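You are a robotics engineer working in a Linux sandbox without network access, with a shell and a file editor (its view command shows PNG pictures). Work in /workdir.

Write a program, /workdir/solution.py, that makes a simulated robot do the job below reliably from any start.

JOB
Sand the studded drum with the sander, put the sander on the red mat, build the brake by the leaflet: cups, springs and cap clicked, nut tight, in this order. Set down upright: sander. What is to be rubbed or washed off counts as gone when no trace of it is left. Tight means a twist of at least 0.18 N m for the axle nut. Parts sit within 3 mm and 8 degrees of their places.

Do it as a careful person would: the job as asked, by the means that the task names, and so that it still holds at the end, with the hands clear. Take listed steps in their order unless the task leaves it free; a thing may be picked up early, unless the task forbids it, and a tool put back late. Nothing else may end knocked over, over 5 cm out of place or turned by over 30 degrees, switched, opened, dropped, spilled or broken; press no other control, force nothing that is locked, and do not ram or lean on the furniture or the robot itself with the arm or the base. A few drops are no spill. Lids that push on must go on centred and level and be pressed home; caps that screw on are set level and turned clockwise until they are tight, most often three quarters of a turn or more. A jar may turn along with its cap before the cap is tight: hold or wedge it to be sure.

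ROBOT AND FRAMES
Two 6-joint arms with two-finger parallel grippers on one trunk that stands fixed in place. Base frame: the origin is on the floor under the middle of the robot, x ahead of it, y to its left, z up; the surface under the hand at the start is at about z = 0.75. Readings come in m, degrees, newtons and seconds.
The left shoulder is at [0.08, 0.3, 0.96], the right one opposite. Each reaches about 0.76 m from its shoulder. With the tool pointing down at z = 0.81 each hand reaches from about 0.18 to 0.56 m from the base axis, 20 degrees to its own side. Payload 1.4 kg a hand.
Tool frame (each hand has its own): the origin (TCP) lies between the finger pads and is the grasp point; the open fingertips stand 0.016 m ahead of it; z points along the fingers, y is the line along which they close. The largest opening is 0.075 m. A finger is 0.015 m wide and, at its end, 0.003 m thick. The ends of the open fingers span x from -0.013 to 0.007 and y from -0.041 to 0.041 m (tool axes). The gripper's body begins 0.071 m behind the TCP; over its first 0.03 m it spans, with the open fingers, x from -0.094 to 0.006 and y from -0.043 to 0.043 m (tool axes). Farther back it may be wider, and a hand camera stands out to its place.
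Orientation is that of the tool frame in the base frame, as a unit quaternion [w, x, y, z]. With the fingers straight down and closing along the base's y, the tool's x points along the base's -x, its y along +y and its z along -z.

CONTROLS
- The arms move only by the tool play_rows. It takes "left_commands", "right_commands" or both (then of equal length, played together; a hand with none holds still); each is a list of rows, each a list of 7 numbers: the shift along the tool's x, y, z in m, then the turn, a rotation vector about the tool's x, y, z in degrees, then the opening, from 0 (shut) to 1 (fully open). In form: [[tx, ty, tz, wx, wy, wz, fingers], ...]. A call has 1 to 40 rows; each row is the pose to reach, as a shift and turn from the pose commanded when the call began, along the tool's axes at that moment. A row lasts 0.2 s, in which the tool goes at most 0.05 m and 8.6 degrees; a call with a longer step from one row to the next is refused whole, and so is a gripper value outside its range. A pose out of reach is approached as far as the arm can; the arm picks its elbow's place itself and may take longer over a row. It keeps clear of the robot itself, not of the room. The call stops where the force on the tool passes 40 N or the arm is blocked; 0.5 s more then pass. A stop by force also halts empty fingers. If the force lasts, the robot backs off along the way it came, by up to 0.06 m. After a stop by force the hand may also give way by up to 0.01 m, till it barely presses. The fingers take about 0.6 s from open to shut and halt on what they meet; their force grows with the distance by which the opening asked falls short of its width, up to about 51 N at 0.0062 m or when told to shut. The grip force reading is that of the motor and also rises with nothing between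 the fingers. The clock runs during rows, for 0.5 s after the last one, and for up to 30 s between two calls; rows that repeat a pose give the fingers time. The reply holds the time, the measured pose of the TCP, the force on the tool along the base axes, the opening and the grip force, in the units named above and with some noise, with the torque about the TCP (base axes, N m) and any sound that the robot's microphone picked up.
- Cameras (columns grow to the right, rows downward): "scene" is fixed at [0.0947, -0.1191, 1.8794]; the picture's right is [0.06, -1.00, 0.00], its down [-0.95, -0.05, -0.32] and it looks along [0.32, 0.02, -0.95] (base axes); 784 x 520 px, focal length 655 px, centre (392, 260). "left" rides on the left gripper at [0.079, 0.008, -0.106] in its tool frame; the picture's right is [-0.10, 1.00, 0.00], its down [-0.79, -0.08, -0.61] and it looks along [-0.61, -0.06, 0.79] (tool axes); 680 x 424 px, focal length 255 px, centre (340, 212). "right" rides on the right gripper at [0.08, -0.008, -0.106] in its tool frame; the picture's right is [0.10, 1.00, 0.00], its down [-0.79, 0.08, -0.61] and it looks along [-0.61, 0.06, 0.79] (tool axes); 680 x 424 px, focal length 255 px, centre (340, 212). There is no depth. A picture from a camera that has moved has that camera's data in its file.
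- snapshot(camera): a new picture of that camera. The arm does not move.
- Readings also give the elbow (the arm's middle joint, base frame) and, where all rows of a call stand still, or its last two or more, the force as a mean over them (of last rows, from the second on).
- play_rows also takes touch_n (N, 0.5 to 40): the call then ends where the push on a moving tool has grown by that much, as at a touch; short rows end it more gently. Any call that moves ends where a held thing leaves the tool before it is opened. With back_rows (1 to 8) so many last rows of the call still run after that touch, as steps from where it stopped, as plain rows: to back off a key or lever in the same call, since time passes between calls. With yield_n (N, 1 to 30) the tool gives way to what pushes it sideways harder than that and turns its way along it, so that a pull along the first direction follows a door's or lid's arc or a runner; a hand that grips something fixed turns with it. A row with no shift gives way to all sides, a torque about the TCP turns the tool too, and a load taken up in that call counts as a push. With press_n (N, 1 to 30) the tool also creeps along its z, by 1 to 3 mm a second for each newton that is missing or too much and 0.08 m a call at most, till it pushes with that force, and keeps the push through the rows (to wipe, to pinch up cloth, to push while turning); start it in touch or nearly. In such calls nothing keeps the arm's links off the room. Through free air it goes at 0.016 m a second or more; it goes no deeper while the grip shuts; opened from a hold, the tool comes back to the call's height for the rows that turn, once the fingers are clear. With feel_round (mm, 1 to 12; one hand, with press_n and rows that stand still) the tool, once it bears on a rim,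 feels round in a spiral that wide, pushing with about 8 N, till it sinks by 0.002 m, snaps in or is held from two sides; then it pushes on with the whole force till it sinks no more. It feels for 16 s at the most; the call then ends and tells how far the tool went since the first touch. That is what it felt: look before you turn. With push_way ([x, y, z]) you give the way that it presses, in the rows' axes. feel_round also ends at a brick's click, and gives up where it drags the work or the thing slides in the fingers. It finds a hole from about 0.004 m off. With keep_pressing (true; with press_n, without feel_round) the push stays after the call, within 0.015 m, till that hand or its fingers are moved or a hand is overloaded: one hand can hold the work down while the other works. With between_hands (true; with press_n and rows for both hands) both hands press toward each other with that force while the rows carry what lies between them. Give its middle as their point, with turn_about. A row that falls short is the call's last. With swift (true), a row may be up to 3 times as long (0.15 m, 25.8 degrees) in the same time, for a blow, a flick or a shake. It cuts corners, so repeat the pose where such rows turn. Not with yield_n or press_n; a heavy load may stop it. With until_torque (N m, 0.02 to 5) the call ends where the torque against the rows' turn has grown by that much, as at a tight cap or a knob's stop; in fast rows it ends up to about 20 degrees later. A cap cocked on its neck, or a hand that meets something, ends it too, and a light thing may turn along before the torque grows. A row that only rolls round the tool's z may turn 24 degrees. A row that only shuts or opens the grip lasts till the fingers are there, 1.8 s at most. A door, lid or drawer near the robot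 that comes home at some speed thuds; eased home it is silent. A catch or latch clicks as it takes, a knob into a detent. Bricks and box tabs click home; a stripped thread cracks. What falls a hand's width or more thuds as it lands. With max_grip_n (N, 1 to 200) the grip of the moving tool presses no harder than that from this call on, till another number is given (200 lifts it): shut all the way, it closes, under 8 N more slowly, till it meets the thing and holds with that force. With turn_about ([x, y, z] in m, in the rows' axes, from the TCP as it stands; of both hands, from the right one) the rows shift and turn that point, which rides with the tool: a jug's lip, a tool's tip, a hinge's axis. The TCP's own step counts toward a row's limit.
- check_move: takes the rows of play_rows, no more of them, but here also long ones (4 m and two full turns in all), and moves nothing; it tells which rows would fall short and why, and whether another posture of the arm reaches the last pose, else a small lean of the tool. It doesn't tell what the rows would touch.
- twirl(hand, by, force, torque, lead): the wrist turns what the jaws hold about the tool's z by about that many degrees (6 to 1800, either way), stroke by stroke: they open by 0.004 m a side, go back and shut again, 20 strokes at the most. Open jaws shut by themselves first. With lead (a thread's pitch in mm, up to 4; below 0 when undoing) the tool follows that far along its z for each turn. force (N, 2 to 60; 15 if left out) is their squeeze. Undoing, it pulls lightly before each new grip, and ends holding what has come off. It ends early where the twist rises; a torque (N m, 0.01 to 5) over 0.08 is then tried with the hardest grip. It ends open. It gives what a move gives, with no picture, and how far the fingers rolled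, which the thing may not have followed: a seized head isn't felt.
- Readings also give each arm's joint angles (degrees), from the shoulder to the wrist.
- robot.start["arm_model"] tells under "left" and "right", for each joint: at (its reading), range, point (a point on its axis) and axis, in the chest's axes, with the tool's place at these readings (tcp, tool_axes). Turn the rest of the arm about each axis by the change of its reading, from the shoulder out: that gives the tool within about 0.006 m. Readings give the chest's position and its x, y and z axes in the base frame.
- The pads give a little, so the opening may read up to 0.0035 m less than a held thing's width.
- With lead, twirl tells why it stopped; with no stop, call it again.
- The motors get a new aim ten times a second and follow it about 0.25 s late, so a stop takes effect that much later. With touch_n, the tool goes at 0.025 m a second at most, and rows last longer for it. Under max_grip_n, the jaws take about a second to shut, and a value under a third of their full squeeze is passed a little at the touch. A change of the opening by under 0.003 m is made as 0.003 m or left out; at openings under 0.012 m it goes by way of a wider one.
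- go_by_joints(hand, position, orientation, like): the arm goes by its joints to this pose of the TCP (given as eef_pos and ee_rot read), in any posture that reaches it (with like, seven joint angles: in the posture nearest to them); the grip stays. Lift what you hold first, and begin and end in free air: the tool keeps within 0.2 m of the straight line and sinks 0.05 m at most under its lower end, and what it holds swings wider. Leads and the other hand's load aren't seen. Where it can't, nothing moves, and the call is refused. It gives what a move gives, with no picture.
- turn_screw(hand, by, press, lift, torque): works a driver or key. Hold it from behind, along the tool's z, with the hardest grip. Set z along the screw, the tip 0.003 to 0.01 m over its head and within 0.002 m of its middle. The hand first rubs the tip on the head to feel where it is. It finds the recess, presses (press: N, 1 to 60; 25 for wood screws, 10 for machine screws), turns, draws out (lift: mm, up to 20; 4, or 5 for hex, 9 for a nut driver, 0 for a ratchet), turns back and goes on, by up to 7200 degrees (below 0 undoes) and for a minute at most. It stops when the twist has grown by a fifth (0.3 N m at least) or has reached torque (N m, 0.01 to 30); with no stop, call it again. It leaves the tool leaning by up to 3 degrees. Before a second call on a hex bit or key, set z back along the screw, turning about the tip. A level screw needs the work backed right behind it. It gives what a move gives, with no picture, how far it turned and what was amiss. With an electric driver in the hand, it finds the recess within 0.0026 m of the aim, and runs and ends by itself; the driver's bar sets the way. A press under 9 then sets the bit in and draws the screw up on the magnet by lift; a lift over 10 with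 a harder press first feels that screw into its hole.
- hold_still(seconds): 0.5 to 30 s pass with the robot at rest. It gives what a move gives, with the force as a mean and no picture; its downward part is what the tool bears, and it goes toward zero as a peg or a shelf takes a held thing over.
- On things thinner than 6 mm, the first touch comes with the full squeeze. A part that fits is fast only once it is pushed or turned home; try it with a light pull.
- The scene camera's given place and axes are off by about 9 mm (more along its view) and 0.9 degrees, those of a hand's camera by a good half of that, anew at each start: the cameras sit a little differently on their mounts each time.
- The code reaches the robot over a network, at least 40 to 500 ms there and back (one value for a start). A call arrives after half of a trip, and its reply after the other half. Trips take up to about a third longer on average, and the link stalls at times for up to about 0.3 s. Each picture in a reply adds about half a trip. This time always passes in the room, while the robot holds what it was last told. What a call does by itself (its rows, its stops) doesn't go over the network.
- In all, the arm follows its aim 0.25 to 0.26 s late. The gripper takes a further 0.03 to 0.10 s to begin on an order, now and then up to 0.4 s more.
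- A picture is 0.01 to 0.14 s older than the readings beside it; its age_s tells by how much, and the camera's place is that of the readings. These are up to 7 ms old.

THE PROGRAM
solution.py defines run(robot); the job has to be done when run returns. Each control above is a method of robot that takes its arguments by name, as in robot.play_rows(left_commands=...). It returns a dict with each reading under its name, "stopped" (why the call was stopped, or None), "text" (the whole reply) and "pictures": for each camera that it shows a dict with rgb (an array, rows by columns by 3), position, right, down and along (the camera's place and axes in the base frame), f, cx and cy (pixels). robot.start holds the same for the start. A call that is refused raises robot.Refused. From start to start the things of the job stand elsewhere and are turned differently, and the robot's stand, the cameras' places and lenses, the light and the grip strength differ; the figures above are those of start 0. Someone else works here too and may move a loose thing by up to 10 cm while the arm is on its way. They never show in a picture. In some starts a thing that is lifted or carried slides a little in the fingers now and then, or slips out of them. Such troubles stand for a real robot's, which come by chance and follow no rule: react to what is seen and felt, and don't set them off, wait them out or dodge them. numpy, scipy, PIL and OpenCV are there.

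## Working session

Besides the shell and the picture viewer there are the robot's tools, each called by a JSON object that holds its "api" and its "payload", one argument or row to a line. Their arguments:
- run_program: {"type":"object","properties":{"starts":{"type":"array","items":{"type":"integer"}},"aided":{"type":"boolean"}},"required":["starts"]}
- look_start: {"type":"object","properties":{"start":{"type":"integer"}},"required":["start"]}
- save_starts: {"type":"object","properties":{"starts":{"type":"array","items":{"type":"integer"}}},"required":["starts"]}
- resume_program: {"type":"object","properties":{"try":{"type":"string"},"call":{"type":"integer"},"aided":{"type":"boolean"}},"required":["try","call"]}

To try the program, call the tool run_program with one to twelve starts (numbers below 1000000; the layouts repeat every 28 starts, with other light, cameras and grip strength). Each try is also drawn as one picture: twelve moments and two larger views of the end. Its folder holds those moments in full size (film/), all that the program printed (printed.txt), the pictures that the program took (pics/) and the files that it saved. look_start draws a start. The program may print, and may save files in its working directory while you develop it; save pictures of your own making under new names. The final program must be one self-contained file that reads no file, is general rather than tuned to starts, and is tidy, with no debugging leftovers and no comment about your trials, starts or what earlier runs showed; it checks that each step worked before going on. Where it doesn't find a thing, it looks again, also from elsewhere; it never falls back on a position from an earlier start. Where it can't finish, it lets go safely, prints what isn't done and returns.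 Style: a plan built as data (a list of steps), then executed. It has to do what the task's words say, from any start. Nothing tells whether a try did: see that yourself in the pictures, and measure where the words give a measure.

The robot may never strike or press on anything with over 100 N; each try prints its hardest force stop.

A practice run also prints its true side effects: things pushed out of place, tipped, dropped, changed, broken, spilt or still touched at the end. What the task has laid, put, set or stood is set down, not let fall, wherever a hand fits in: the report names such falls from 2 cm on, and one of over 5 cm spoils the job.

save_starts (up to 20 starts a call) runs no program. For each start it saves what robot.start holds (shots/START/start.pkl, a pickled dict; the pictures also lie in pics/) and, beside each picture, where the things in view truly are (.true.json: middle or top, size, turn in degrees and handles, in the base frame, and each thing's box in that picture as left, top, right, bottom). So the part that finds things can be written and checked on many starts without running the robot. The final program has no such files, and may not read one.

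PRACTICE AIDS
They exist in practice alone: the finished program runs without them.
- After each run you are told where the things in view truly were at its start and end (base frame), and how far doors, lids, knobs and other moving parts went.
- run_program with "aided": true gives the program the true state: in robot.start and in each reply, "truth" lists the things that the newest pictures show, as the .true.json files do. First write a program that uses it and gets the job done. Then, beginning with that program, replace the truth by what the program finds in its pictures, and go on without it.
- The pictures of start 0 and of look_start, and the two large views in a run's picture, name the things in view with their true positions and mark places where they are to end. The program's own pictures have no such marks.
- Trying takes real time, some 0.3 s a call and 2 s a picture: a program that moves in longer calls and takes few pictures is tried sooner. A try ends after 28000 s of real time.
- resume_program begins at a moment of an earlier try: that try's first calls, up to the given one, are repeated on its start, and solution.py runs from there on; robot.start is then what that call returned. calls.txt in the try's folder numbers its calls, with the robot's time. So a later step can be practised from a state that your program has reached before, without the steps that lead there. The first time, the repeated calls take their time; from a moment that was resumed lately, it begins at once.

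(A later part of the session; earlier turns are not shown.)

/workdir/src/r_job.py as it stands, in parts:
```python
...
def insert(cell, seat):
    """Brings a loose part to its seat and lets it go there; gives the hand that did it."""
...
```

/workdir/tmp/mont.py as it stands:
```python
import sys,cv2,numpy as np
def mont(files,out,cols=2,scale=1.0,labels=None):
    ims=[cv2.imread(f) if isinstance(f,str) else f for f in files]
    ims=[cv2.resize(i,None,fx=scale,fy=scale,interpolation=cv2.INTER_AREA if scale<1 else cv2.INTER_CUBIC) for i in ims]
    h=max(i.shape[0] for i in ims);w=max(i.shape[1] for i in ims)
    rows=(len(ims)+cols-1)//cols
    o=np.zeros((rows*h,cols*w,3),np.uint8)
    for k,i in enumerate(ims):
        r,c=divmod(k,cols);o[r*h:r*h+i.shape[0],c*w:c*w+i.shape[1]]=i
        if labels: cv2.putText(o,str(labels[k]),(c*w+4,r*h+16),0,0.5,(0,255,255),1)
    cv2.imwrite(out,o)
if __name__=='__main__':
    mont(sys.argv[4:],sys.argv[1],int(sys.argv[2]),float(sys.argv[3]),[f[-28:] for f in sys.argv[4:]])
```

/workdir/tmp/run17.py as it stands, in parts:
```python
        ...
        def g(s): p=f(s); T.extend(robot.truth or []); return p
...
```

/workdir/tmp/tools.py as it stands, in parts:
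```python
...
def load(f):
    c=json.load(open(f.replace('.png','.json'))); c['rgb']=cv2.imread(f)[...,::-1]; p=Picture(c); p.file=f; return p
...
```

```bash
cd /workdir; cat src/q_survey.py tmp/harness.py tmp/run17.py tmp/b; cat tmp/lg; cat tmp/tr.py tmp/ov.py
```

```text
# ---------------------------------------------------------------------------------------------
# The survey: the plate is found, the hands are measured against it, and then all else is sought.
# ---------------------------------------------------------------------------------------------

SIGHT_LINE = unit([-0.25, 0.0, 1.0])   # from a hand's camera, clear of the fingers
AHEAD, WORK_AREA = box(200, 1000, -500, 600), box(-320, 360, -500, 520)
SURVEY_SPOTS = ((-170, 320), (30, 300), (220, 300), (100, 110), (-170, 110), (-160, -110), (40, -240), (-160, -340))
WANTED = (DRUM, MAT, SANDER, RIGHT_SHOE, LEFT_SHOE, CAP, BEARING, BEARING, SPACER, WASHER, SPRING, SPRING, NUT, CUP, CUP, CYLINDER)
JUST_FOUND = np.array([6, 6, 0.3, 0.05, 0.05, 3])


def outlooks(cell, hand, point, facing=None):
    """Ever new poses from which a hand's camera has a point in clear view, rather from where it is facing; each with its cost."""
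    yaw, pitch, swing, distance = np.mgrid[-45:46:15, -15:56:10, -20:21:20, 170:531:30].reshape(4, -1)
    poses = rz(heading(point - shoulder(hand.side)) + yaw) @ ry(180 - pitch) @ rx(swing)
    poses[:, :3, 3] = point - apply(poses, [hand.mount[:3, 3]])[:, 0] - distance[:, None] * (poses[:, :3, :3] @ SIGHT_LINE)
    room = cell.room(hand)
    joints = room.joints(poses)
    costs = strain(joints) + np.abs(distance - 230) / 50 + np.abs(pitch - 10) / 40 + np.where(poses[:, 2, 3] > 135, 0, np.inf)
    if facing is not None:
        costs += np.degrees(np.arccos(-poses[:, :3, :3] @ SIGHT_LINE @ facing)) / 6
    while costs.min() < np.inf:
        k = costs.argmin()
        if room.free(poses[k:k + 1], FULL_OPENING)[0] >= WAY_MARGIN:
            yield costs[k], poses[k]
            costs += 4 * np.exp(-np.nansum(np.square(joints - joints[k]), axis=1) / 30 ** 2)
        costs[k] = np.inf


def next_view(views):
    for _, pose in views:
        return pose
    raise Failed("there is no place to look from")


def view_from(cell, camera, doubt=0.5):
    picture = camera.snapshot()
    if cell.plate:
        cell.look(camera, cell.marks, 0, picture)
    fingers = [apply(sight.frame(cell.belief.mean)[0], sight.shape.faces) for sight in camera.sights]
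    return View(picture, camera.eye, np.concatenate([cell.hiders(camera), *fingers]), doubt)


def views_of(cell, spots, skip):
    """Views of some spots on the bench, each by the hand that sees it best but for some poses, and a view of it all."""
    shots, views = [], []
    for spot in spots:
        options = [(*option, hand) for hand in cell.hands for option in itertools.islice(outlooks(cell, hand, spot), skip, skip + 1)]
        shots += sorted(options, key=lambda option: option[0])[:1]
    for _, pose, hand in sorted(shots, key=lambda shot: (shot[2].parked, shot[2].side)):
        with contextlib.suppress(NoWay):
            cell.travel(hand, pose, None if hand.held else FULL_OPENING)
            views.append(view_from(cell, hand))
    cell.park_all()
    return views + [view_from(cell, cell.watcher)]


def seek(cell, wanted, spots):
    """Finds a thing for each of some kinds: first at some spots, then all over the bench and from other sides."""
    wanted, views, found = list(wanted), [], []
    for attempt, least in enumerate((1.6, 1.55, 1.45, 1.3)):
        views += views_of(cell, spots, attempt)
        search, spots = Search(cell.plate.pose, WORK_AREA, views, cell.things), []
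        for kind in list(wanted):
            merit, like, pose = search.find(SHOES if kind in SHOES else [kind], 4 + attempt)
            pose = pose @ rz(0 if like is kind else 180)
            LOG("seek", attempt, kind.name, f"{merit:.2f}", apply(inv(cell.plate.pose), pose[:3, 3]), search.last)
            if merit > least:
                search.note(kind, pose)
                found.append(cell.add(kind, pose, JUST_FOUND + (kind is SPRING) * np.array([0, 0, 0.1, 3, 3, 0])))
                wanted.remove(kind)
            else:
                spots += [apply(pose, kind.middle)] if kind is not LEAFLET else survey_spots(cell)[4:6]
        if not wanted:
            return found
        if attempt and LEAFLET not in wanted:
            spots += survey_spots(cell)
    raise Failed(f"the {wanted[0].name} is nowhere to be seen")


def survey_spots(cell):
    return [apply(cell.plate.pose, [*spot, 0]) for spot in SURVEY_SPOTS]


def find_plate(cell):
    """Finds the plate with cameras that are not yet measured."""
    views = [view_from(cell, cell.watcher, 1.0)]
    for hand in cell.hands:
        cell.belief.accept(cell.belief.fit(hand.snapshot(), hand.camera, hand.sights, hand.body, 0, (8, *SPREADS)))
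        hand.go(shift(z=max(185 - hand.pose[2, 3], 0)) @ hand.pose @ ry(-15))
        hand.sync()
    for yaw in (-15, 10, -40):
        for hand in cell.hands:
            side = SIDES[hand.side]
            cell.move(hand, tool_pose([330, side * 200, 235], side * yaw, 15))
            views.append(view_from(cell, hand, 4.0))
            cell.park(hand)
        views.append(view_from(cell, cell.watcher, 1.0))
        search = Search(np.eye(4), AHEAD, views)
        merit, _, pose = search.find([PLATE], 8)
        LOG("plate", merit, pose_step(pose), search.last)
        if merit > 1.1:
            return cell.add(PLATE, shift(*pose[:2, 3]), [15, 15, 0.7, 0.01, 0.01, 6])
    raise Failed("the backing plate is nowhere to be seen")


def turn_plate(cell, hand, picture):
    """Turns the plate's pose to where its pins fit a picture best."""
    base = shift(*cell.plate.base[:2, 3])

    def merit(yaw):
        cell.plate.base = base @ rz(yaw)
        return cell.belief.fit(picture, hand.camera, [cell.plate.sight], hand.solid, 60, (12, 8, *SPREADS)).scores[0]

    cell.plate.base = base @ rz(max(range(-60, 61, 10), key=merit))


def measure_hand(cell, hand, first):
    """Looks at the plate from several sides, which shows the arm's and the camera's errors."""
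    good = 0
    for _, pose in itertools.islice(outlooks(cell, hand, apply(cell.plate.pose, [0, 0, 60])), 12):
        with contextlib.suppress(NoWay):
            cell.travel(hand, pose)
            picture = hand.snapshot()
            if first and not good:
                turn_plate(cell, hand, picture)
            good += cell.look(hand, [cell.plate], 60 if good < 3 else 10, picture, 0.53, (12, 8, *SPREADS))
        if good == 5:
            return
    raise Failed(f"the {hand.side} hand cannot make out the backing plate")


def nearer_hand(cell, thing):
    return min(cell.hands, key=lambda hand: distance_from(hand, thing))


def tell_shoes_apart(cell):
    """The shoes are mirror images with much the same outline; a close look at each shows which is which."""
    shoes = [cell.the(kind) for kind in SHOES]
    views = views_of(cell, [apply(shoe.pose, shoe.kind.middle) for shoe in shoes], 0)
    search = Search(cell.plate.pose, WORK_AREA, views, [thing for thing in cell.things if thing not in shoes])
    ways = [[(*search.tried(kind, shoe.pose @ rz(0 if kind is shoe.kind else 180)), kind) for shoe, kind in zip(shoes, kinds)]
            for kinds in (SHOES, SHOES[::-1])]
    LOG("shoes", [[round(float(f[0]), 2) for f in way] for way in ways])
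    for shoe, (_, pose, kind) in zip(shoes, max(ways, key=lambda way: way[0][0] + way[1][0])):
        shoe.kind = kind
        shoe.put(pose, JUST_FOUND)


def survey(cell):
    cell.things, cell.plate = [], None
    cell.plate = find_plate(cell)
    nearer = nearer_hand(cell, cell.plate)
    measure_hand(cell, nearer, True)
    measure_hand(cell, cell.other(nearer), False)
    cell.park_all()
    cell.look(cell.watcher, [cell.plate], 24)
    for kind, pose in FIXTURES.items():
        cell.add(kind, cell.plate.pose @ pose, RESTING)
    seek(cell, [LEAFLET], apply(cell.plate.pose, [(30, 120, 60), (30, -120, 60)]))
    seek(cell, WANTED, survey_spots(cell))
    tell_shoes_apart(cell)
from types import SimpleNamespace as NS
import pickle as _pk, time as _time, traceback as _tb
np.set_printoptions(precision=2,suppress=True,linewidth=200)
class Rec:
    """logs all calls"""
    def __init__(s,robot):
        s._r=robot; s.start=robot.start; s.Refused=robot.Refused; s.f=open('calls.pkl','wb'); s.n=0; s.truth=robot.start.get('truth'); s.note('start',{},robot.start)
    def note(s,name,kw,r=None):
        if isinstance(r,dict) and r.get('pictures'):
            r=dict(r); r['pictures']={k:{**{a:b for a,b in v.items() if a!='rgb'},'png':cv2.imencode('.png',v['rgb'])[1]} for k,v in r['pictures'].items()}
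        _pk.dump((name,kw,r),s.f); s.f.flush()
    def __getattr__(s,name):
        fn=getattr(s._r,name)
        def call(**kw):
            s.n+=1
            try: r=fn(**kw)
            except s.Refused as e: s.note(name,kw,str(e)); raise
            s.note(name,kw,r)
            if r.get('truth'): s.truth=r['truth']
            if r.get('heard'): LOG('HEARD',r['heard'])
            return r
        return call
TRUTH=True
_DBG=dict(n=0,robot=None,pics=True)
def LOG(*a):
    print(f"[{_DBG['robot'].n}]",*[f'{x:.1f}' if isinstance(x,float) else x.round(1) if isinstance(x,np.ndarray) else x for x in a],file=_DBG['log'],flush=True)
def DEBUG(cell,hand,pic,things,fit,good):
    n=_DBG['robot'].n
    LOG('look',hand.side[0],*[f'{t.kind.name}:{s:.2f}/{c}' for t,s,c in zip(things,fit.scores,fit.counts)],f'f{min(fit.scores[-2:]):.2f} s{fit.surprise:.1f}','' if good else 'BAD')
    eye=inv(hand.camera(fit.mean)[0]); items=[(s.shape,eye@s.frame(fit.mean)[0]) for s in [t.sight for t in things]+hand.sights]
    faces=np.concatenate([apply(p,s.faces) for s,p in items]); px=[]
    for s,p in items[:len(things)]:
        P=apply(p,s.points[s.edges(inv(p)[:3,3])]); P=P[P[:,2]>10]; px.append(pic.project(P[~hidden(P,faces,2.5)]))
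    if TRUTH: LOG('   T',*[(t['name'][:6],(np.array(t['centre'])*1000-BENCH).astype(int).tolist(),t['yaw'],t['tilt']) for t in _DBG['robot'].truth or [] if 'centre' in t and any(th.kind.name.split()[-1] in t['name'] and np.linalg.norm(np.array(t['centre'])*1000-BENCH-apply(th.pose,th.kind.middle))<30 for th in things if th.kind is not PLATE)])
    _DBG['robot'].note('overlay',dict(n=n,px=px,good=good,side=hand.side,names=[t.kind.name for t in things]))
def WHERE(): return ' '.join(f'{f.name}:{f.lineno}' for f in _tb.extract_tb(__import__('sys').exc_info()[2])[2:])
def TT(th):
    if not TRUTH: return ''
    c=apply(th.pose,th.kind.middle); L=[(np.linalg.norm(np.array(t['centre'])*1000-BENCH-c),t) for t in _DBG['robot'].truth or [] if 'centre' in t and th.kind.name.split()[-1] in t['name']]
    if not L: return ''
    t=min(L,key=lambda a:a[0])[1]; return f"T{(np.array(t['centre'])*1000-BENCH).round().astype(int).tolist()}/{t['yaw']:.0f}/{t['tilt']}"
def start_dev(robot):
    robot=Rec(robot); _DBG['robot']=robot; _DBG['log']=open('log.txt','w'); return robot
def truth_pose(t):
    key='centre' if 'centre' in t else 'top'; p=np.array(t[key])*1000-BENCH; n=t['name']; T=shift(p[0],p[1],0)@rz(t['yaw'])
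    if n=='relined shoe':
        T=shift(z=14)@T@rx(t['tilt'])@rz(90)@shift(.8,39,0)
        return (LEFT_SHOE,T@rx(180)) if t['tilt']>90 else (RIGHT_SHOE,T)
    if n=='return spring': return SPRING,(shift(z=16.2)@T if t['tilt']<30 else shift(z=5.3)@T@shift(y=-3.8)@rx(72))
    K={'hold-down cup':CUP,'wheel bearing':BEARING,'spacer tube':SPACER,'axle washer':WASHER,'axle nut':NUT,'dust cap':CAP,'sander':SANDER,'studded drum':DRUM,'wheel cylinder':CYLINDER,'red mat':MAT}.get(n)
    return K,(shift(z=12)@T if K is WASHER else T)
def save_state(cell,name):
    r=cell.robot
    for h in cell.hands+[cell.watcher]: h.robot=None
    cell.robot=None
    class P(_pk.Pickler):
        def persistent_id(s,o):
            if isinstance(o,Seat): return ('S',next(k for k,s in enumerate(PLAN) if s.seat is o))
            if isinstance(o,Grasp):
                for k,v in globals().items():
                    if isinstance(v,Kind) and k.isupper():
                        for i,g in enumerate(v.grasps):
                            if g is o: return ('G',k,i)
            if isinstance(o,Kind): return ('K',next(k for k,v in globals().items() if v is o and k.isupper()))
            if isinstance(o,type) and o.__name__ in globals() and globals()[o.__name__] is o and o.__module__==Kind.__module__: return ('K',o.__name__)
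    with open(f'state_{r.n+_DBG["n"]}.pkl','wb') as f: P(f).dump(cell)
    cell.robot=r
    for h in cell.hands+[cell.watcher]: h.robot=r
    LOG('saved',name,r.n+_DBG['n'])
def load_state(robot,path):
    class U(_pk.Unpickler):
        def persistent_load(s,p): return PLAN[p[1]].seat if p[0]=='S' else globals()[p[1]].grasps[p[2]] if p[0]=='G' else globals()[p[1]]
    cell=U(open(path,'rb')).load(); cell.robot=robot
    if not hasattr(cell,'watcher'): cell.watcher=Watcher(NS(start=_pk.load(open('/workdir/shots/'+path.split('_start')[1].split('/')[0]+'/start.pkl','rb'))),cell.belief)
    for h in cell.hands+[cell.watcher]: h.robot=robot
    return cell
def first(cell,K): return next(t for t in cell.things if t.kind is K and t.holder is None)
def check_found(cell,T):
    o=[]
    for th in cell.things:
        c=[(np.linalg.norm(apply(th.pose,K.middle)-apply(q,K.middle)),min(np.linalg.norm(pose_step(inv(th.pose@u)@q)[3:]) for u in K.turns)) for K,q in map(truth_pose,T) if K is th.kind]
        if c: d,a=min(c); o.append(f'{d:.0f}' if d<12 and a<15 else f'{th.kind.name}!{d:.0f}/{a:.0f}')
    W=truth_pose(next(t for t in T if t['name']=='axle washer'))[1]@rz(90)@shift(180,35,-12)
    LOG('CHECK',pose_step(inv(W)@cell.plate.pose)[[0,1,5]],*o)
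def run(robot):
    import glob
    robot=start_dev(robot); T=list(robot.truth or []); V0=View.__init__
    def wrapped(f):
        def g(s): p=f(s); T.extend(robot.truth or []); return p
        return g
    Hand.snapshot=wrapped(Hand.snapshot); Watcher.snapshot=wrapped(Watcher.snapshot)
    def vi(s,p,eye,hiders,doubt=.5): V0(s,p,eye,hiders,doubt); robot.note('view',dict(eye=eye,hiders=hiders.astype(np.float32),doubt=doubt))
    View.__init__=vi
    if RESUME:
        _DBG['n']=RESUME[1]; cell=load_state(robot,glob.glob(f'/workdir/runs/{RESUME[0]}*/state_{RESUME[1]}.pkl')[0])
    else: cell=Cell(robot); cell.step=0
    try:
        for k in range(cell.step,UPTO+1):
            LOG('STEP',k,PLAN[k].words,'t',cell.hands[0].reply['clock'] if hasattr(cell.hands[0],'reply') else 0,'cpu',_time.process_time())
            carry_out(cell,PLAN[k]); cell.step=k+1; save_state(cell,f'before {k+1}')
            if k==0 and T: check_found(cell,T)
        cell.park_all(); LOG('END ok')
    except Failed as e: LOG('END failed',k,e)
    except Exception: LOG('END crash',_tb.format_exc()[-900:])
#!/bin/bash
# tmp/b upto [run n]
cd /workdir; if [ -n "$2" ]; then R="('$2',$3)"; else R=None; fi; echo "UPTO=$1; RESUME=$R" > tmp/par.py; tmp/build.sh tmp/run17.py tmp/par.py; python -c "import ast;ast.parse(open('solution.py').read())"
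#!/bin/bash
# tmp/lg run_start from to [grep] [width]
cd /workdir; awk -v a=$2 -v b=$3 '{match($0,/^\[[0-9]+\]/); n=substr($0,2,RLENGTH-2)+0} n>=a && n<=b' runs/${1%_*}_start${1#*_}/log.txt | grep -v '   T' | grep -E "${4:-.}" | sed -E 's/\.0,/,/g; s/\.0\]/]/g; s/  */ /g; s/\[ /[/g; s/\. / /g; s/, /,/g; s/wheel //g' | cut -c1-${5:-150}
import sys; sys.path.insert(0,'tmp')
from tools import *
run,a,b,side,name=sys.argv[1],int(sys.argv[2]),int(sys.argv[3]),sys.argv[4],sys.argv[5]; k=0
for n,kw,r in calls(run):
    if n in('overlay','view','start'): continue
    k+=1
    if a<=k<=b and isinstance(r,dict) and n!='snapshot':
        c=kw.get(side+'_commands'); P=read_pose(r,side)
        print(k,n[:4],len(c) if c else '',(P[:3,:3]@c[-1][:3]*1000).round(1) if c else '',P[:3,3].round(1),np.delete(r[side+'_joint angles'],2).round(1),round(r[side+'_opening']*1000,1),[((np.array(t['centre'])*1000-BENCH).round().astype(int).tolist(),t['tilt']) for t in r.get('truth') or [] if name in t['name'] and np.linalg.norm(np.array(t['centre'])*1000-BENCH-P[:3,3])<60])
import sys
from tools import *
def ov(run,ns=None,cols=4,size=300,which=-1,margin=25,out='tmp/m1.png',dots=True):
    C=calls(run); ims=[]; last=None
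    for name,kw,r in C:
        if name=='snapshot': last=r
        if name=='overlay' and (ns is None or kw['n'] in ns):
            im=unpack(last['pictures'][kw['side']])['rgb'][...,::-1]; px=kw['px']
            k=[i for i,n in enumerate(kw['names']) if n!='plate' and len(px[i])] or [0]
            a=px[k[0]] if len(px[k[0]]) else np.array([[340,212.]]); a=a.clip(0,[680,424]); c=(a.min(0)+a.max(0))/2; r=np.ptp(a,axis=0).max()/2+margin; z=size/(2*r)
            M=np.array([[-1/z,0,c[0]+r],[0,-1/z,c[1]+r]]); o=cv2.warpAffine(im.copy(),M,(size,size),flags=cv2.INTER_CUBIC|cv2.WARP_INVERSE_MAP)
            o=(255*(o/255.)**.8).astype(np.uint8)
            for i,p in enumerate(px if dots else []):
                for q in p: cv2.circle(o,tuple(((c+r-q)*z*16).round().astype(int).tolist()),9,[(0,255,0),(255,0,255),(255,255,0),(0,200,255)][i%4],-1,cv2.LINE_AA,4)
            cv2.putText(o,str(kw['n'])+('' if kw['good'] else ' BAD'),(3,14),0,.5,(0,255,255),1); ims.append(o)
    mont(ims,out,min(cols,len(ims)))
if __name__=='__main__':
    run=sys.argv[1] if sys.argv[1]!='-' else sorted(os.listdir('runs'))[-1]
    ov(run,[int(x) for x in sys.argv[2].split(',')] if len(sys.argv)>2 else None,**eval('dict('+(sys.argv[3] if len(sys.argv)>3 else '')+')'))
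```

```bash
cd /workdir; grep -n "STEP\|saved" runs/061_start23/log.txt | tail -6; a=$(grep "STEP 8" runs/061_start23/log.txt | sed -E 's/^\[([0-9]+)\].*/\1/'); awk -v a=$a '{match($0,/^\[[0-9]+\]/); n=substr($0,2,RLENGTH-2)+0} n>=a && n<=a+75' runs/061_start23/log.txt | sed -E 's/\.0,/,/g; s/\.0\]/]/g; s/  */ /g; s/\[ /[/g; s/\. / /g; s/, /,/g; s/wheel //g' | cut -c1-170
```

```text
196:[207] saved before 6 207
197:[207] STEP 6 click the right cup on t 581.5 cpu 50.0
232:[253] saved before 7 253
233:[253] STEP 7 click the left cup on t 674.3 cpu 55.1
252:[275] saved before 8 275
253:[275] STEP 8 click the far spring in t 714.6 cpu 58.2
[275] look l plate:0.58/467 cup:0.78/110 f0.61 s3.1 
[275] T ('hold-d',[495,176,67],160,0)
[275] saved before 8 275
[275] STEP 8 click the far spring in t 714.6 cpu 58.2
[275] route spring 7.3 39 l318@[605 193 5]:3.1 l318@[325 251 17]:0.8 r89@[325 251 17]:0.5 r89@[525 120 67]:0.7
[277] look l spring:0.81/148 f0.72 s1.0 
[277] T ('return',[613,195,4],-82,72)
[279] look l spring:0.79/137 f0.64 s1.2 
[279] T ('return',[613,195,4],-82,72)
[284] took spring left off [-5.7 2.3 0.4 -0.7 -1.1 0.1] opening 0.0 [-0.5 1 3.2]
[285] FAILED click the far spring in the spring is not where it should be fit:2707 insert:2690 fetch:1650 take:1605 grip:1581
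[289] look l plate:0.67/283 f0.79 s1.8 
[289] T
[291] look s plate:0.71/584 f0.71 s0.7 
[291] T
[291] seek 0 spring 1.86 [114 70.1 5.2] [(0.54,0.66),(0.53,0.47)]
[291] route spring 7.3 48 l317@[603 190 5]:3.2 l317@[325 251 17]:0.7 r89@[325 251 17]:0.5 r89@[526 120 67]:0.7
[293] look l spring:0.68/150 f0.72 s1.3 
[293] T ('return',[613,188,7],-101,120)
[295] look l spring:0.70/130 f0.67 s1.3 
[295] T ('return',[613,188,7],-101,120)
[304] took spring left off [0.1 1.8 -0.5 -0.2 0 0.4] opening 8.3 [-1.2 0.8 6.2]
[306] look l spring:0.64/83 f0.73 s1.8 
[306] T ('return',[613,187,41],-100,120)
[306] route spring 4.1 32 l1@[604 189 40]:0.0 l1@[306 180 17]:0.8 r89@[306 180 17]:0.4 r89@[526 120 67]:0.7
[309] look l spring:0.67/84 f0.77 s1.1 
[309] T ('return',[310,182,41],61,101)
[311] down [0.4 -1.6 1.5] [-0.4 0.3 7.4]
[315] look l spring:0.60/145 f0.82 s1.6 
[315] T ('return',[312,180,19],60,120)
[315] route spring 1.6 37 r89@[308 179 17]:0.7 r89@[526 120 67]:0.9
[319] look r spring:0.60/128 f0.48 s1.3 
[319] T ('return',[312,180,19],60,120)
[321] look r spring:0.60/124 f0.68 s1.7 
[321] T ('return',[312,180,19],60,120)
[326] took spring right off [0.5 -1.6 0.2 0.2 -0 -0 ] opening 8.4 [-0.4 -1.1 0.5]
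[328] look r spring:0.42/65 f0.77 s1.4 BAD
[328] T ('return',[310,181,52],59,119)
[328] look r spring:0.43/65 f0.77 s1.4 
[328] T ('return',[310,181,52],59,119)
[328] route spring 0.8 1 r1@[307 181 52]:0.0 r1@[526 120 67]:0.8
[330] look r plate:0.56/352 spring:0.43/66 f0.65 s2.9 
[330] T ('return',[527,123,91],89,60)
[333] look r plate:0.64/327 spring:0.52/58 f0.60 s2.0 
[333] T ('return',[528,120,75],89,59)
[334] sink [0 0.] 3.0 [0.5 0.6 1.6] [0.5 -0.1 0.1] [-0.3 0.3 7.1] T[529,120,66]/89/60 
[338] look r plate:0.55/380 spring:0.77/96 f0.60 s4.7 
[338] T ('return',[531,121,65],94,155)
[338] sits True [0.6 -5.4 2.6] T[531,121,65]/94/155
[338] choose 4.8 left 144.2
[341] look l plate:0.60/396 spring:0.80/75 f0.70 s3.0 
[341] T ('return',[531,121,65],94,155)
[343] look l plate:0.58/357 spring:0.68/60 f0.62 s3.4 
[343] T ('return',[531,121,65],94,155)
[349] on [0.7 1 3.2]
[350] bear 14 [3.9 -0.1 4.1] [-0 -0.1 0.4]
```

```bash
cd /workdir; python tmp/ov.py 061_start23 277,279,293,295,306,309,315,319,321,328,330,333,338,341,343 "cols=5,size=260,margin=30"
```

```text
(no output)
```

View /workdir/tmp/m1.png

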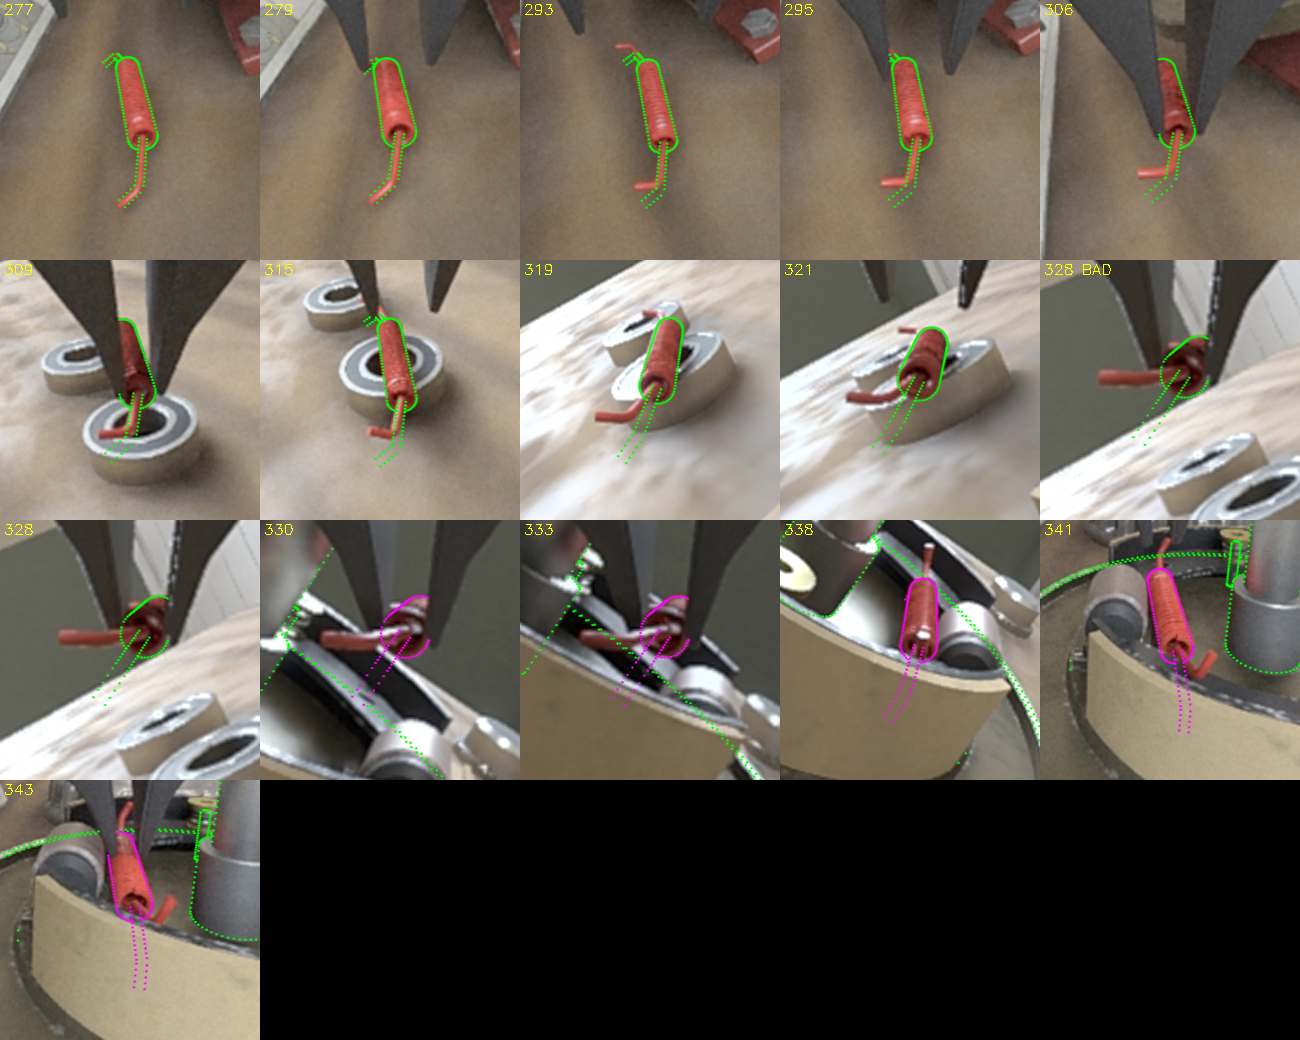

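```bash
cd /workdir; python tmp/tr.py 061_start23 276 285 left spring; for s in 21 25; do echo == $s; a=$(grep "STEP 8" runs/061_start$s/log.txt | sed -E 's/^\[([0-9]+)\].*/\1/'); tmp/lg 061_$s $a 9999 "took|down|FAILED|tug|STEP|sits|route|HEARD" 150 | head -36; done
```

```text
276 play 13 [103.3  36.9 -41.7] [581.4 221.9  66.5] [  2.9  42.4  91.5  16.   58.4 -73.9] 36.2 []
278 play 2 [ 13.1   7.4 -18.7] [587.2 225.   43.1] [  2.8  46.3  90.1  14.1  59.2 -73.9] 16.2 [([613, 195, 4], 72)]
280 play 4 [  8.   -1.3 -21.9] [599.4 226.5  22.4] [  2.5  51.2  86.2  13.2  58.7 -74.3] 16.3 [([613, 195, 4], 72)]
281 play 1 [-2.4 -3.5 11.1] [598.7 223.9  23.8] [  2.8  50.8  86.9  12.6  58.8 -74.2] 16.2 [([613, 195, 4], 72)]
282 play 1 [-5.3 -1.8 -1.9] [596.6 223.5  23. ] [  2.9  50.5  87.4  12.4  59.  -74. ] 16.2 [([613, 195, 4], 72)]
283 play 2 [-14.4   3.7 -32.2] [596.  224.7  21.2] [  2.8  50.7  87.3  12.8  59.2 -74.7] 16.1 [([613, 195, 4], 72)]
284 play 1 [0. 0. 0.] [593.9 231.1  18. ] [  2.4  51.1  86.6  14.5  60.  -74.9] 0.0 [([609, 189, 7], 120)]
285 play 1 [0. 0. 0.] [601.6 232.   21.5] [  2.3  51.1  86.6  12.5  60.1 -74.9] 16.8 [([613, 188, 7], 115)]
== 21
[406] STEP 8 click the far spring in t 986.7 cpu 88.6
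[406] route spring 6.1 121 l716@[582 317 17]:2.4 l716@[416 62 17]:0.3 l705@[416 62 17]:0.4 l705@[577 117 68]:0.9
[415] took spring left off [0.7 -1.2 1.2 0.2 -0 0.1] opening 8.4 [-2.2 -1.2 -0.3]
[417] route spring 3.7 69 l1@[584 316 51]:0.0 l1@[416 62 17]:0.3 l705@[416 62 17]:0.4 l705@[577 117 68]:0.9
[425] down [4.4 -1.4 7.3] [-2.1 0.5 10.6]
[429] route spring 5.7 239 l44@[427 60 17]:2.4 l44@[416 62 17]:-0.1 l705@[416 62 17]:0.4 l705@[577 117 68]:0.9
[438] took spring left off [0.5 0.6 -0.9 -0.1 -0.1 0 ] opening 9.7 [0 -0.6 -0.1]
[440] route spring 3.3 32 l1@[427 58 51]:0.0 l1@[416 62 17]:-0.1 l705@[416 62 17]:0.4 l705@[577 117 68]:0.9
[447] down [2.3 -3.2 4.5] [-2.8 -0.3 7.9]
[451] route spring 1.5 32 l705@[410 53 17]:0.6 l705@[577 117 68]:0.9
[463] took spring left off [-0.8 0.5 -0.5 -0 -0.2 -0.1] opening 8.6 [0.5 -0.2 0.6]
[465] route spring 1.0 1 l1@[410 53 50]:0.0 l1@[577 117 68]:1.0
[480] sits True [1.7 -3 7.9] T[587,120,65]/-91/141
[495] sits True [0.7 1.3 1.8] T[582,120,65]/-88/161
[515] sits True [1.3 -5.1 3.9] T[583,120,64]/-87/157
[532] sits False [0 -0 0.] T[565,118,58]/-81/172
[534] sits 0 [0 -0 0.] T[565,118,58]/-81/172
[536] sits 0 [0 -0 0.] T[565,118,58]/-81/172
[538] sits 0 [0 -0 0.] T[565,118,58]/-81/172
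[538] FAILED click the far spring in the spring is not in its seat fit:2720 check_seat:2683
[590] FAILED click the far spring in the spring is nowhere to be seen seek:2539
[590] route spring 2.2 62 r89@[577 116 68]:1.5 r89@[577 117 67]:0.7
[605] took spring right off [-0.4 0.4 2 0.2 -0.3 -0.2] opening 0.0 [-7.7 -6.9 6.3]
[606] FAILED click the far spring in the spring is not where it should be fit:2707 insert:2690 fetch:1650 take:1605 grip:1581
[660] FAILED click the far spring in the spring is nowhere to be seen seek:2539
[660] FAILED click the far spring in the spring is out of reach fit:2707 insert:2690 fetch:1648 tug:1589 best_hold:1459
[710] FAILED click the far spring in the spring is nowhere to be seen seek:2539
[710] FAILED click the far spring in the spring is out of reach fit:2707 insert:2690 fetch:1648 tug:1589 best_hold:1459
[760] FAILED click the far spring in the spring is nowhere to be seen seek:2539
== 25
[355] STEP 8 click the far spring in t 781.2 cpu 66.4
[365] took spring left off [0.2 -0.6 -0.7 0.6 0.1 -0 ] opening 8.6 [-3.9 0.1 5.4]
[365] tug [-21.2 13.3 0 ]
[368] FAILED click the far spring in the spring was out of reach and has been drawn nearer fit:2707 insert:2690 fetch:1642 tug:1600
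[384] took spring left off [-1.3 -1.3 -1.5 0.5 0.4 -0.1] opening 8.9 [0.9 -0.8 7 ]
[384] tug [-54.3 -8.7 0 ]
[387] FAILED click the far spring in the spring was out of reach and has been drawn nearer fit:2707 insert:2690 fetch:1642 tug:1600
[429] took spring left off [-1.4 -1.9 -1.3 0.8 0.1 -0.2] opening 8.9 [1.4 1 3 ]
[429] tug [-54.2 -9.1 0 ]
[432] FAILED click the far spring in the spring was out of reach and has been drawn nearer fit:2707 insert:2690 fetch:1642 tug:1600
[438] route spring 6.6 182 l120@[626 408 6]:1.1 l120@[396 221 17]:1.6 r103@[396 221 17]:0.1 r103@[573 173 67]:1.5
[449] took spring left off [-0.7 0.1 -3.4 0.2 0.3 -0.2] opening 8.6 [2.4 1.1 6.9]
[451] route spring 9.3 66 l0@[624 404 37]:3.8 l0@[396 221 17]:1.6 r103@[396 221 17]:0.1 r103@[573 173 67]:1.5
[456] down [0.3 -0.4 0.7] [-2.5 -0.4 7.6]
[460] route spring 2.8 26 r103@[399 222 17]:1.2 r103@[573 173 67]:1.6
[469] took spring right off [-0 -1.1 -1 0.3 0.2 -0.2] opening 8.4 [1.2 1 0.6]
[471] route spring 3.3 6 r1@[398 221 50]:0.0 r1@[386 223 17]:0.1 r89@[386 223 17]:0.3 r89@[573 173 67]:0.7
[477] down [0.4 0.6 0.8] [-0.7 -1.9 3.9]
[481] route spring 1.9 18 r96@[388 224 17]:1.4 r96@[573 173 67]:0.5
[491] took spring right off [-1.1 -1.6 -0.3 -0 -0 -0 ] opening 8.6 [0.1 -2 -0.4]
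[493] route spring 0.9 1 r1@[387 225 51]:0.0 r1@[573 173 67]:0.9
[507] sits True [1.4 -5.1 4.3] T[579,170,68]/-90/58
[523] sits True [1.3 -5.2 0.5] T[580,170,64]/-86/153
[538] sits True [1.1 -1.3 11.3] T[578,170,64]/-85/154
[556] sits True [3.5 -4.3 3 ] T[579,170,64]/-85/163
[558] sits 1 [3.7 -4.4 16.1] T[579,170,64]/-85/163
[560] sits 2 [3.5 -4.3 19.5] T[579,170,64]/-85/163
[562] sits 3 [3.6 -4 23.7] T[579,170,64]/-85/163
[562] FAILED click the far spring in the spring sits askew fit:2720 check_seat:2683
[564] route spring 6.9 255 r440@[568 172 63]:3.6 r440@[389 220 17]:0.0 r89@[389 220 17]:0.7 r89@[572 172 67]:0.5
[578] took spring right off [1.6 -0.6 0.1 -0.1 0.2 0.1] opening 0.0 [-2 -1.2 0.8]
[579] FAILED click the far spring in the spring is not where it should be fit:2707 insert:2690 fetch:1650 take:1605 grip:1581
[632] FAILED click the far spring in the spring is nowhere to be seen seek:2539
[632] route spring 6.3 199 r48@[569 172 62]:3.1 r48@[389 220 17]:-0.1 r89@[389 220 17]:0.7 r89@[572 172 67]:0.5
[647] took spring right off [-0.3 0.5 1.1 0.2 -0.2 -0.1] opening 0.0 [0.1 0.5 -1 ]
[648] FAILED click the far spring in the spring is not where it should be fit:2707 insert:2690 fetch:1650 take:1605 grip:1581
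```

```bash
cd /workdir; for s in "21 406 482" "25 355 510"; do set -- $s; echo == $1; awk -v a=$2 -v b=$3 '{match($0,/^\[[0-9]+\]/); n=substr($0,2,RLENGTH-2)+0} n>=a && n<=b' runs/061_start$1/log.txt | grep "   T ('ret" | sed -E "s/ +T \('return', / /; s/\.0//g; s/, /,/g; s/\)//" | tr '\n' ' '; echo; done; python tmp/tr.py 061_start21 418 428 left spring;  python tmp/ov.py 061_start21 408,410,417,420,429,431,433,440,442,451,455,457,465,467,480 "cols=5,size=240,margin=30"
```

```text
== 21
[408] [585,320,12],-90,0 [410] [585,320,12],-90,0 [417] [588,321,45],-90,3 [420] [417,64,34],-29,0 [429] [424,67,17],-24,10 [431] [424,67,17],-24,10 [431] [424,67,17],-24,10 [433] [424,67,17],-24,10 [440] [425,66,50],-23,11 [442] [412,72,38],-29,5 [451] [413,61,19],-26,120 [453] [413,61,19],-26,120 [455] [413,61,19],-26,120 [465] [413,59,53],-27,121 [465] [413,59,53],-27,121 [467] [583,122,95],-91,121 [471] [583,122,81],-91,125 [480] [587,120,65],-91,141 
== 25
[357] [708,381,4],-94,72 [359] [708,381,4],-94,72 [376] [707,396,4],-154,72 [378] [707,396,4],-154,72 [420] [676,401,16],-147,155 [422] [676,401,16],-147,155 [422] [676,401,16],-147,155 [440] [631,407,7],-155,120 [442] [631,407,7],-155,120 [451] [631,405,40],-156,128 [453] [407,221,42],-149,117 [460] [405,222,19],-151,120 [464] [405,222,19],-151,120 [466] [405,222,19],-151,120 [471] [404,220,50],-150,120 [473] [397,222,46],-150,119 [481] [394,223,19],-150,120 [483] [394,223,19],-150,120 [485] [394,223,19],-150,120 [493] [392,223,51],-150,120 [496] [578,168,86],-94,59 [500] [579,169,77],-89,59 [500] [579,169,77],-89,59 [507] [579,170,68],-90,58 
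418 play 40 [ 146.  -315.6   10.4] [386.1  64.8  56.3] [ 49.8  32.4 112.8  12.2 127.2   5.2] 8.4 [([418, 64, 34], 0)]
419 play 1 [0. 0. 0.] [386.1  64.8  56.3] [ 49.8  32.4 112.8  12.3 127.2   5.2] 8.4 [([418, 64, 34], 0)]
421 play 3 [  2.3   3.5 -19.1] [389.8  67.1  44.5] [ 49.5  34.4 113.4   9.1 127.8   4. ] 8.4 [([420, 65, 22], 3)]
422 play 1 [ 4.5 -6.1 -0.3] [392.9  66.2  43.6] [ 49.4  35.  112.8   8.7 128.3   4.2] 8.4 [([423, 65, 20], 6)]
423 play 1 [-7.6  8.4 -6.4] [392.5  66.3  43.1] [ 49.4  35.1 112.9   8.8 128.3   4.2] 8.4 [([423, 65, 20], 6)]
424 play 1 [-2.4  1.8 -1.8] [392.6  66.   42.7] [ 49.4  35.1 112.9   8.7 128.2   4.2] 8.4 [([423, 65, 19], 7)]
425 play 4 [ -2.1  -1.1 -10.2] [392.9  65.9  40.6] [ 49.4  35.4 113.2   7.8 128.2   3.9] 8.4 [([424, 66, 17], 10)]
426 play 1 [ 8.1 -3.8 13.7] [393.7  66.6  41.4] [ 49.4  35.4 113.1   7.8 128.6   3.9] 8.4 [([424, 66, 17], 10)]
427 play 1 [0. 0. 0.] [393.6  66.3  42.5] [ 49.5  35.3 113.1   8.  128.8   3.8] 15.4 [([424, 67, 17], 10)]
428 play 3 [ -4.7 -24.5  48.4] [383.9  48.4  66.3] [ 52.   33.  109.2  15.9 128.9   6.9] 15.4 []
```

View /workdir/tmp/m1.png

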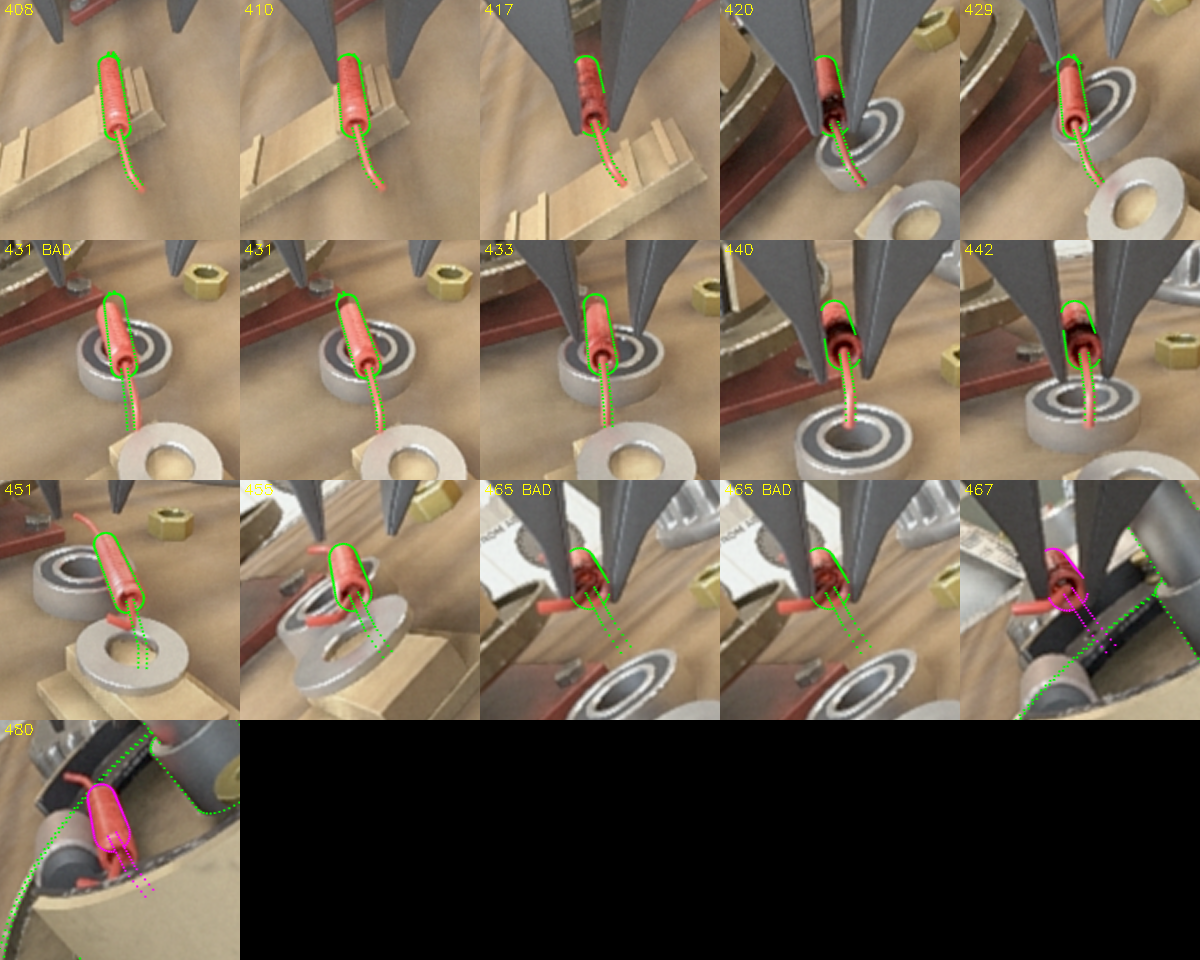

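```bash
cd /workdir; cat tmp/tools.py | head -30; cat > tmp/slips.py <<'E'
import sys,glob,pickle,re; sys.path.insert(0,'tmp')
import numpy as np
def calls(d):
    f=open(d+'/calls.pkl','rb')
    while True:
        try: yield pickle.load(f)
        except Exception: return
for d in sorted(glob.glob('runs/0*')):
    if int(d[5:8])<int(sys.argv[1]): continue
    k=0; last={}; pend=None; grip_t={}
    try: C=calls(d)
    except Exception: continue
    for n,kw,r in C:
        if n in('overlay','view','start') or not isinstance(r,dict):
            k+= n not in ('overlay','view','start'); continue
        k+=1
        for s in ('left','right'):
            c=kw.get(s+'_commands')
            if c and c[-1][6]==0 and s not in grip_t: grip_t[s]=(r['clock'],np.array(r[s+'_eef_pos']),k,r[s+'_opening'])
            if c and c[-1][6]>0: grip_t.pop(s,None)
        if 'left the tool' in str(r.get('stopped')):
            s='left' if kw.get('left_commands') else 'right'; p=np.array(r[s+'_eef_pos']); g=grip_t.get(s)
            print(d[5:],k,s[0],'dt %.1f'%(r['clock']-g[0]) if g else '', 'w %.0f'%(g[3]*1000) if g else '','moved',((p-g[1])*1000).round().astype(int) if g else '','z',round(p[2]*1000-750),r.get('heard'))
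E
python tmp/slips.py 40 2>&1 | tail -40
```

```text
import sys,json,glob,pickle,os,time
import numpy as np,cv2
sys.path.insert(0,'/workdir/tmp')
from mont import mont
np.set_printoptions(precision=2,suppress=True,linewidth=200)
G={}
for f in sorted(glob.glob('/workdir/src/[a-z]_*.py')): exec(compile(open(f).read(),f,'exec'),globals())
def load(f):
    c=json.load(open(f.replace('.png','.json'))); c['rgb']=cv2.imread(f)[...,::-1]; p=Picture(c); p.file=f; return p
def overlay(pic,items,zoom=3,crop=None,flip=True,margin=20,col=None,vis=True):
    """items: list of (shape,pose in camera)"""
    faces=[apply(p,s.faces) for s,p in items]
    px=[]
    for k,(s,p) in enumerate(items):
        i=s.edges(inv(p)[:3,3]); P=apply(p,s.points[i]); P=P[P[:,2]>10]
        if vis: P=P[~hidden(P,np.concatenate(faces),2.5)]
        px.append(pic.project(P))
    if crop is None:
        a=px[0] if len(px[0]) else np.array([[340,212.]]); crop=[*(np.maximum(a.min(0)-margin,0)).astype(int),*np.minimum(a.max(0)+margin,pic.size).astype(int)]
    x0,y0,x1,y1=crop
    if x1<=x0+2 or y1<=y0+2: x0,y0,x1,y1=0,0,*pic.size
    im=cv2.resize(pic.rgb[y0:y1,x0:x1,::-1],None,fx=zoom,fy=zoom,interpolation=cv2.INTER_CUBIC)
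    cols=[(0,255,0),(255,0,255),(255,255,0),(0,200,255),(255,100,0)]
    for k,a in enumerate(px):
        for q in a: cv2.circle(im,tuple((((q-[x0,y0]+0.5)*zoom-0.5)*16).round().astype(int).tolist()),10 if zoom<5 else 16,cols[k%5],-1,cv2.LINE_AA,4)
    return np.ascontiguousarray(im[::-1,::-1]) if flip else im
def finger_blind(pic,side):
    g=cv2.GaussianBlur(pic.rgb,(0,0),1).astype(int)
    m=np.zeros(g.shape[:2],np.uint8)
    for poly in ([[270,175],[282,200],[280,424],[100,424],[110,310]],[[412,165],[398,190],[400,424],[580,424],[580,300]]):
Traceback (most recent call last):
  File "/workdir/tmp/slips.py", line 13, in <module>
    for n,kw,r in C:
                  ^
  File "/workdir/tmp/slips.py", line 4, in calls
    f=open(d+'/calls.pkl','rb')
FileNotFoundError: [Errno 2] No such file or directory: 'runs/045_start24/calls.pkl'
```

```bash
cd /workdir; sed -i "s|    f=open(d+'/calls.pkl','rb')|    import os\n    if not os.path.exists(d+'/calls.pkl'): return\n    f=open(d+'/calls.pkl','rb')|" tmp/slips.py; python tmp/slips.py 30 2>&1 | tail -40 | cut -c1-140
```

```text
046_start24 43 r dt 16.7 w 9 moved [ 16  12 127] z 215 None
060_start5 172 l dt 4.1 w 21 moved [ 4 -2 78] z 146 None
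061_start10 195 l dt 1.6 w 21 moved [ 2  0 37] z 45 None
061_start24 214 l dt 1.2 w 5 moved [ 3  1 38] z 74 None
061_start24 569 r dt 4.2 w 41 moved [  4   0 165] z 189 thud
061_start25 80 r dt 4.4 w 57 moved [ 82 -12  68] z 110 None
061_start27 373 l   moved  z 87 None
061_start6 166 l dt 4.8 w 21 moved [  6   1 113] z 142 None
061_start6 395 r   moved  z 99 None
061_start6 438 r dt 1.3 w 8 moved [-2 -3 28] z 69 None
```

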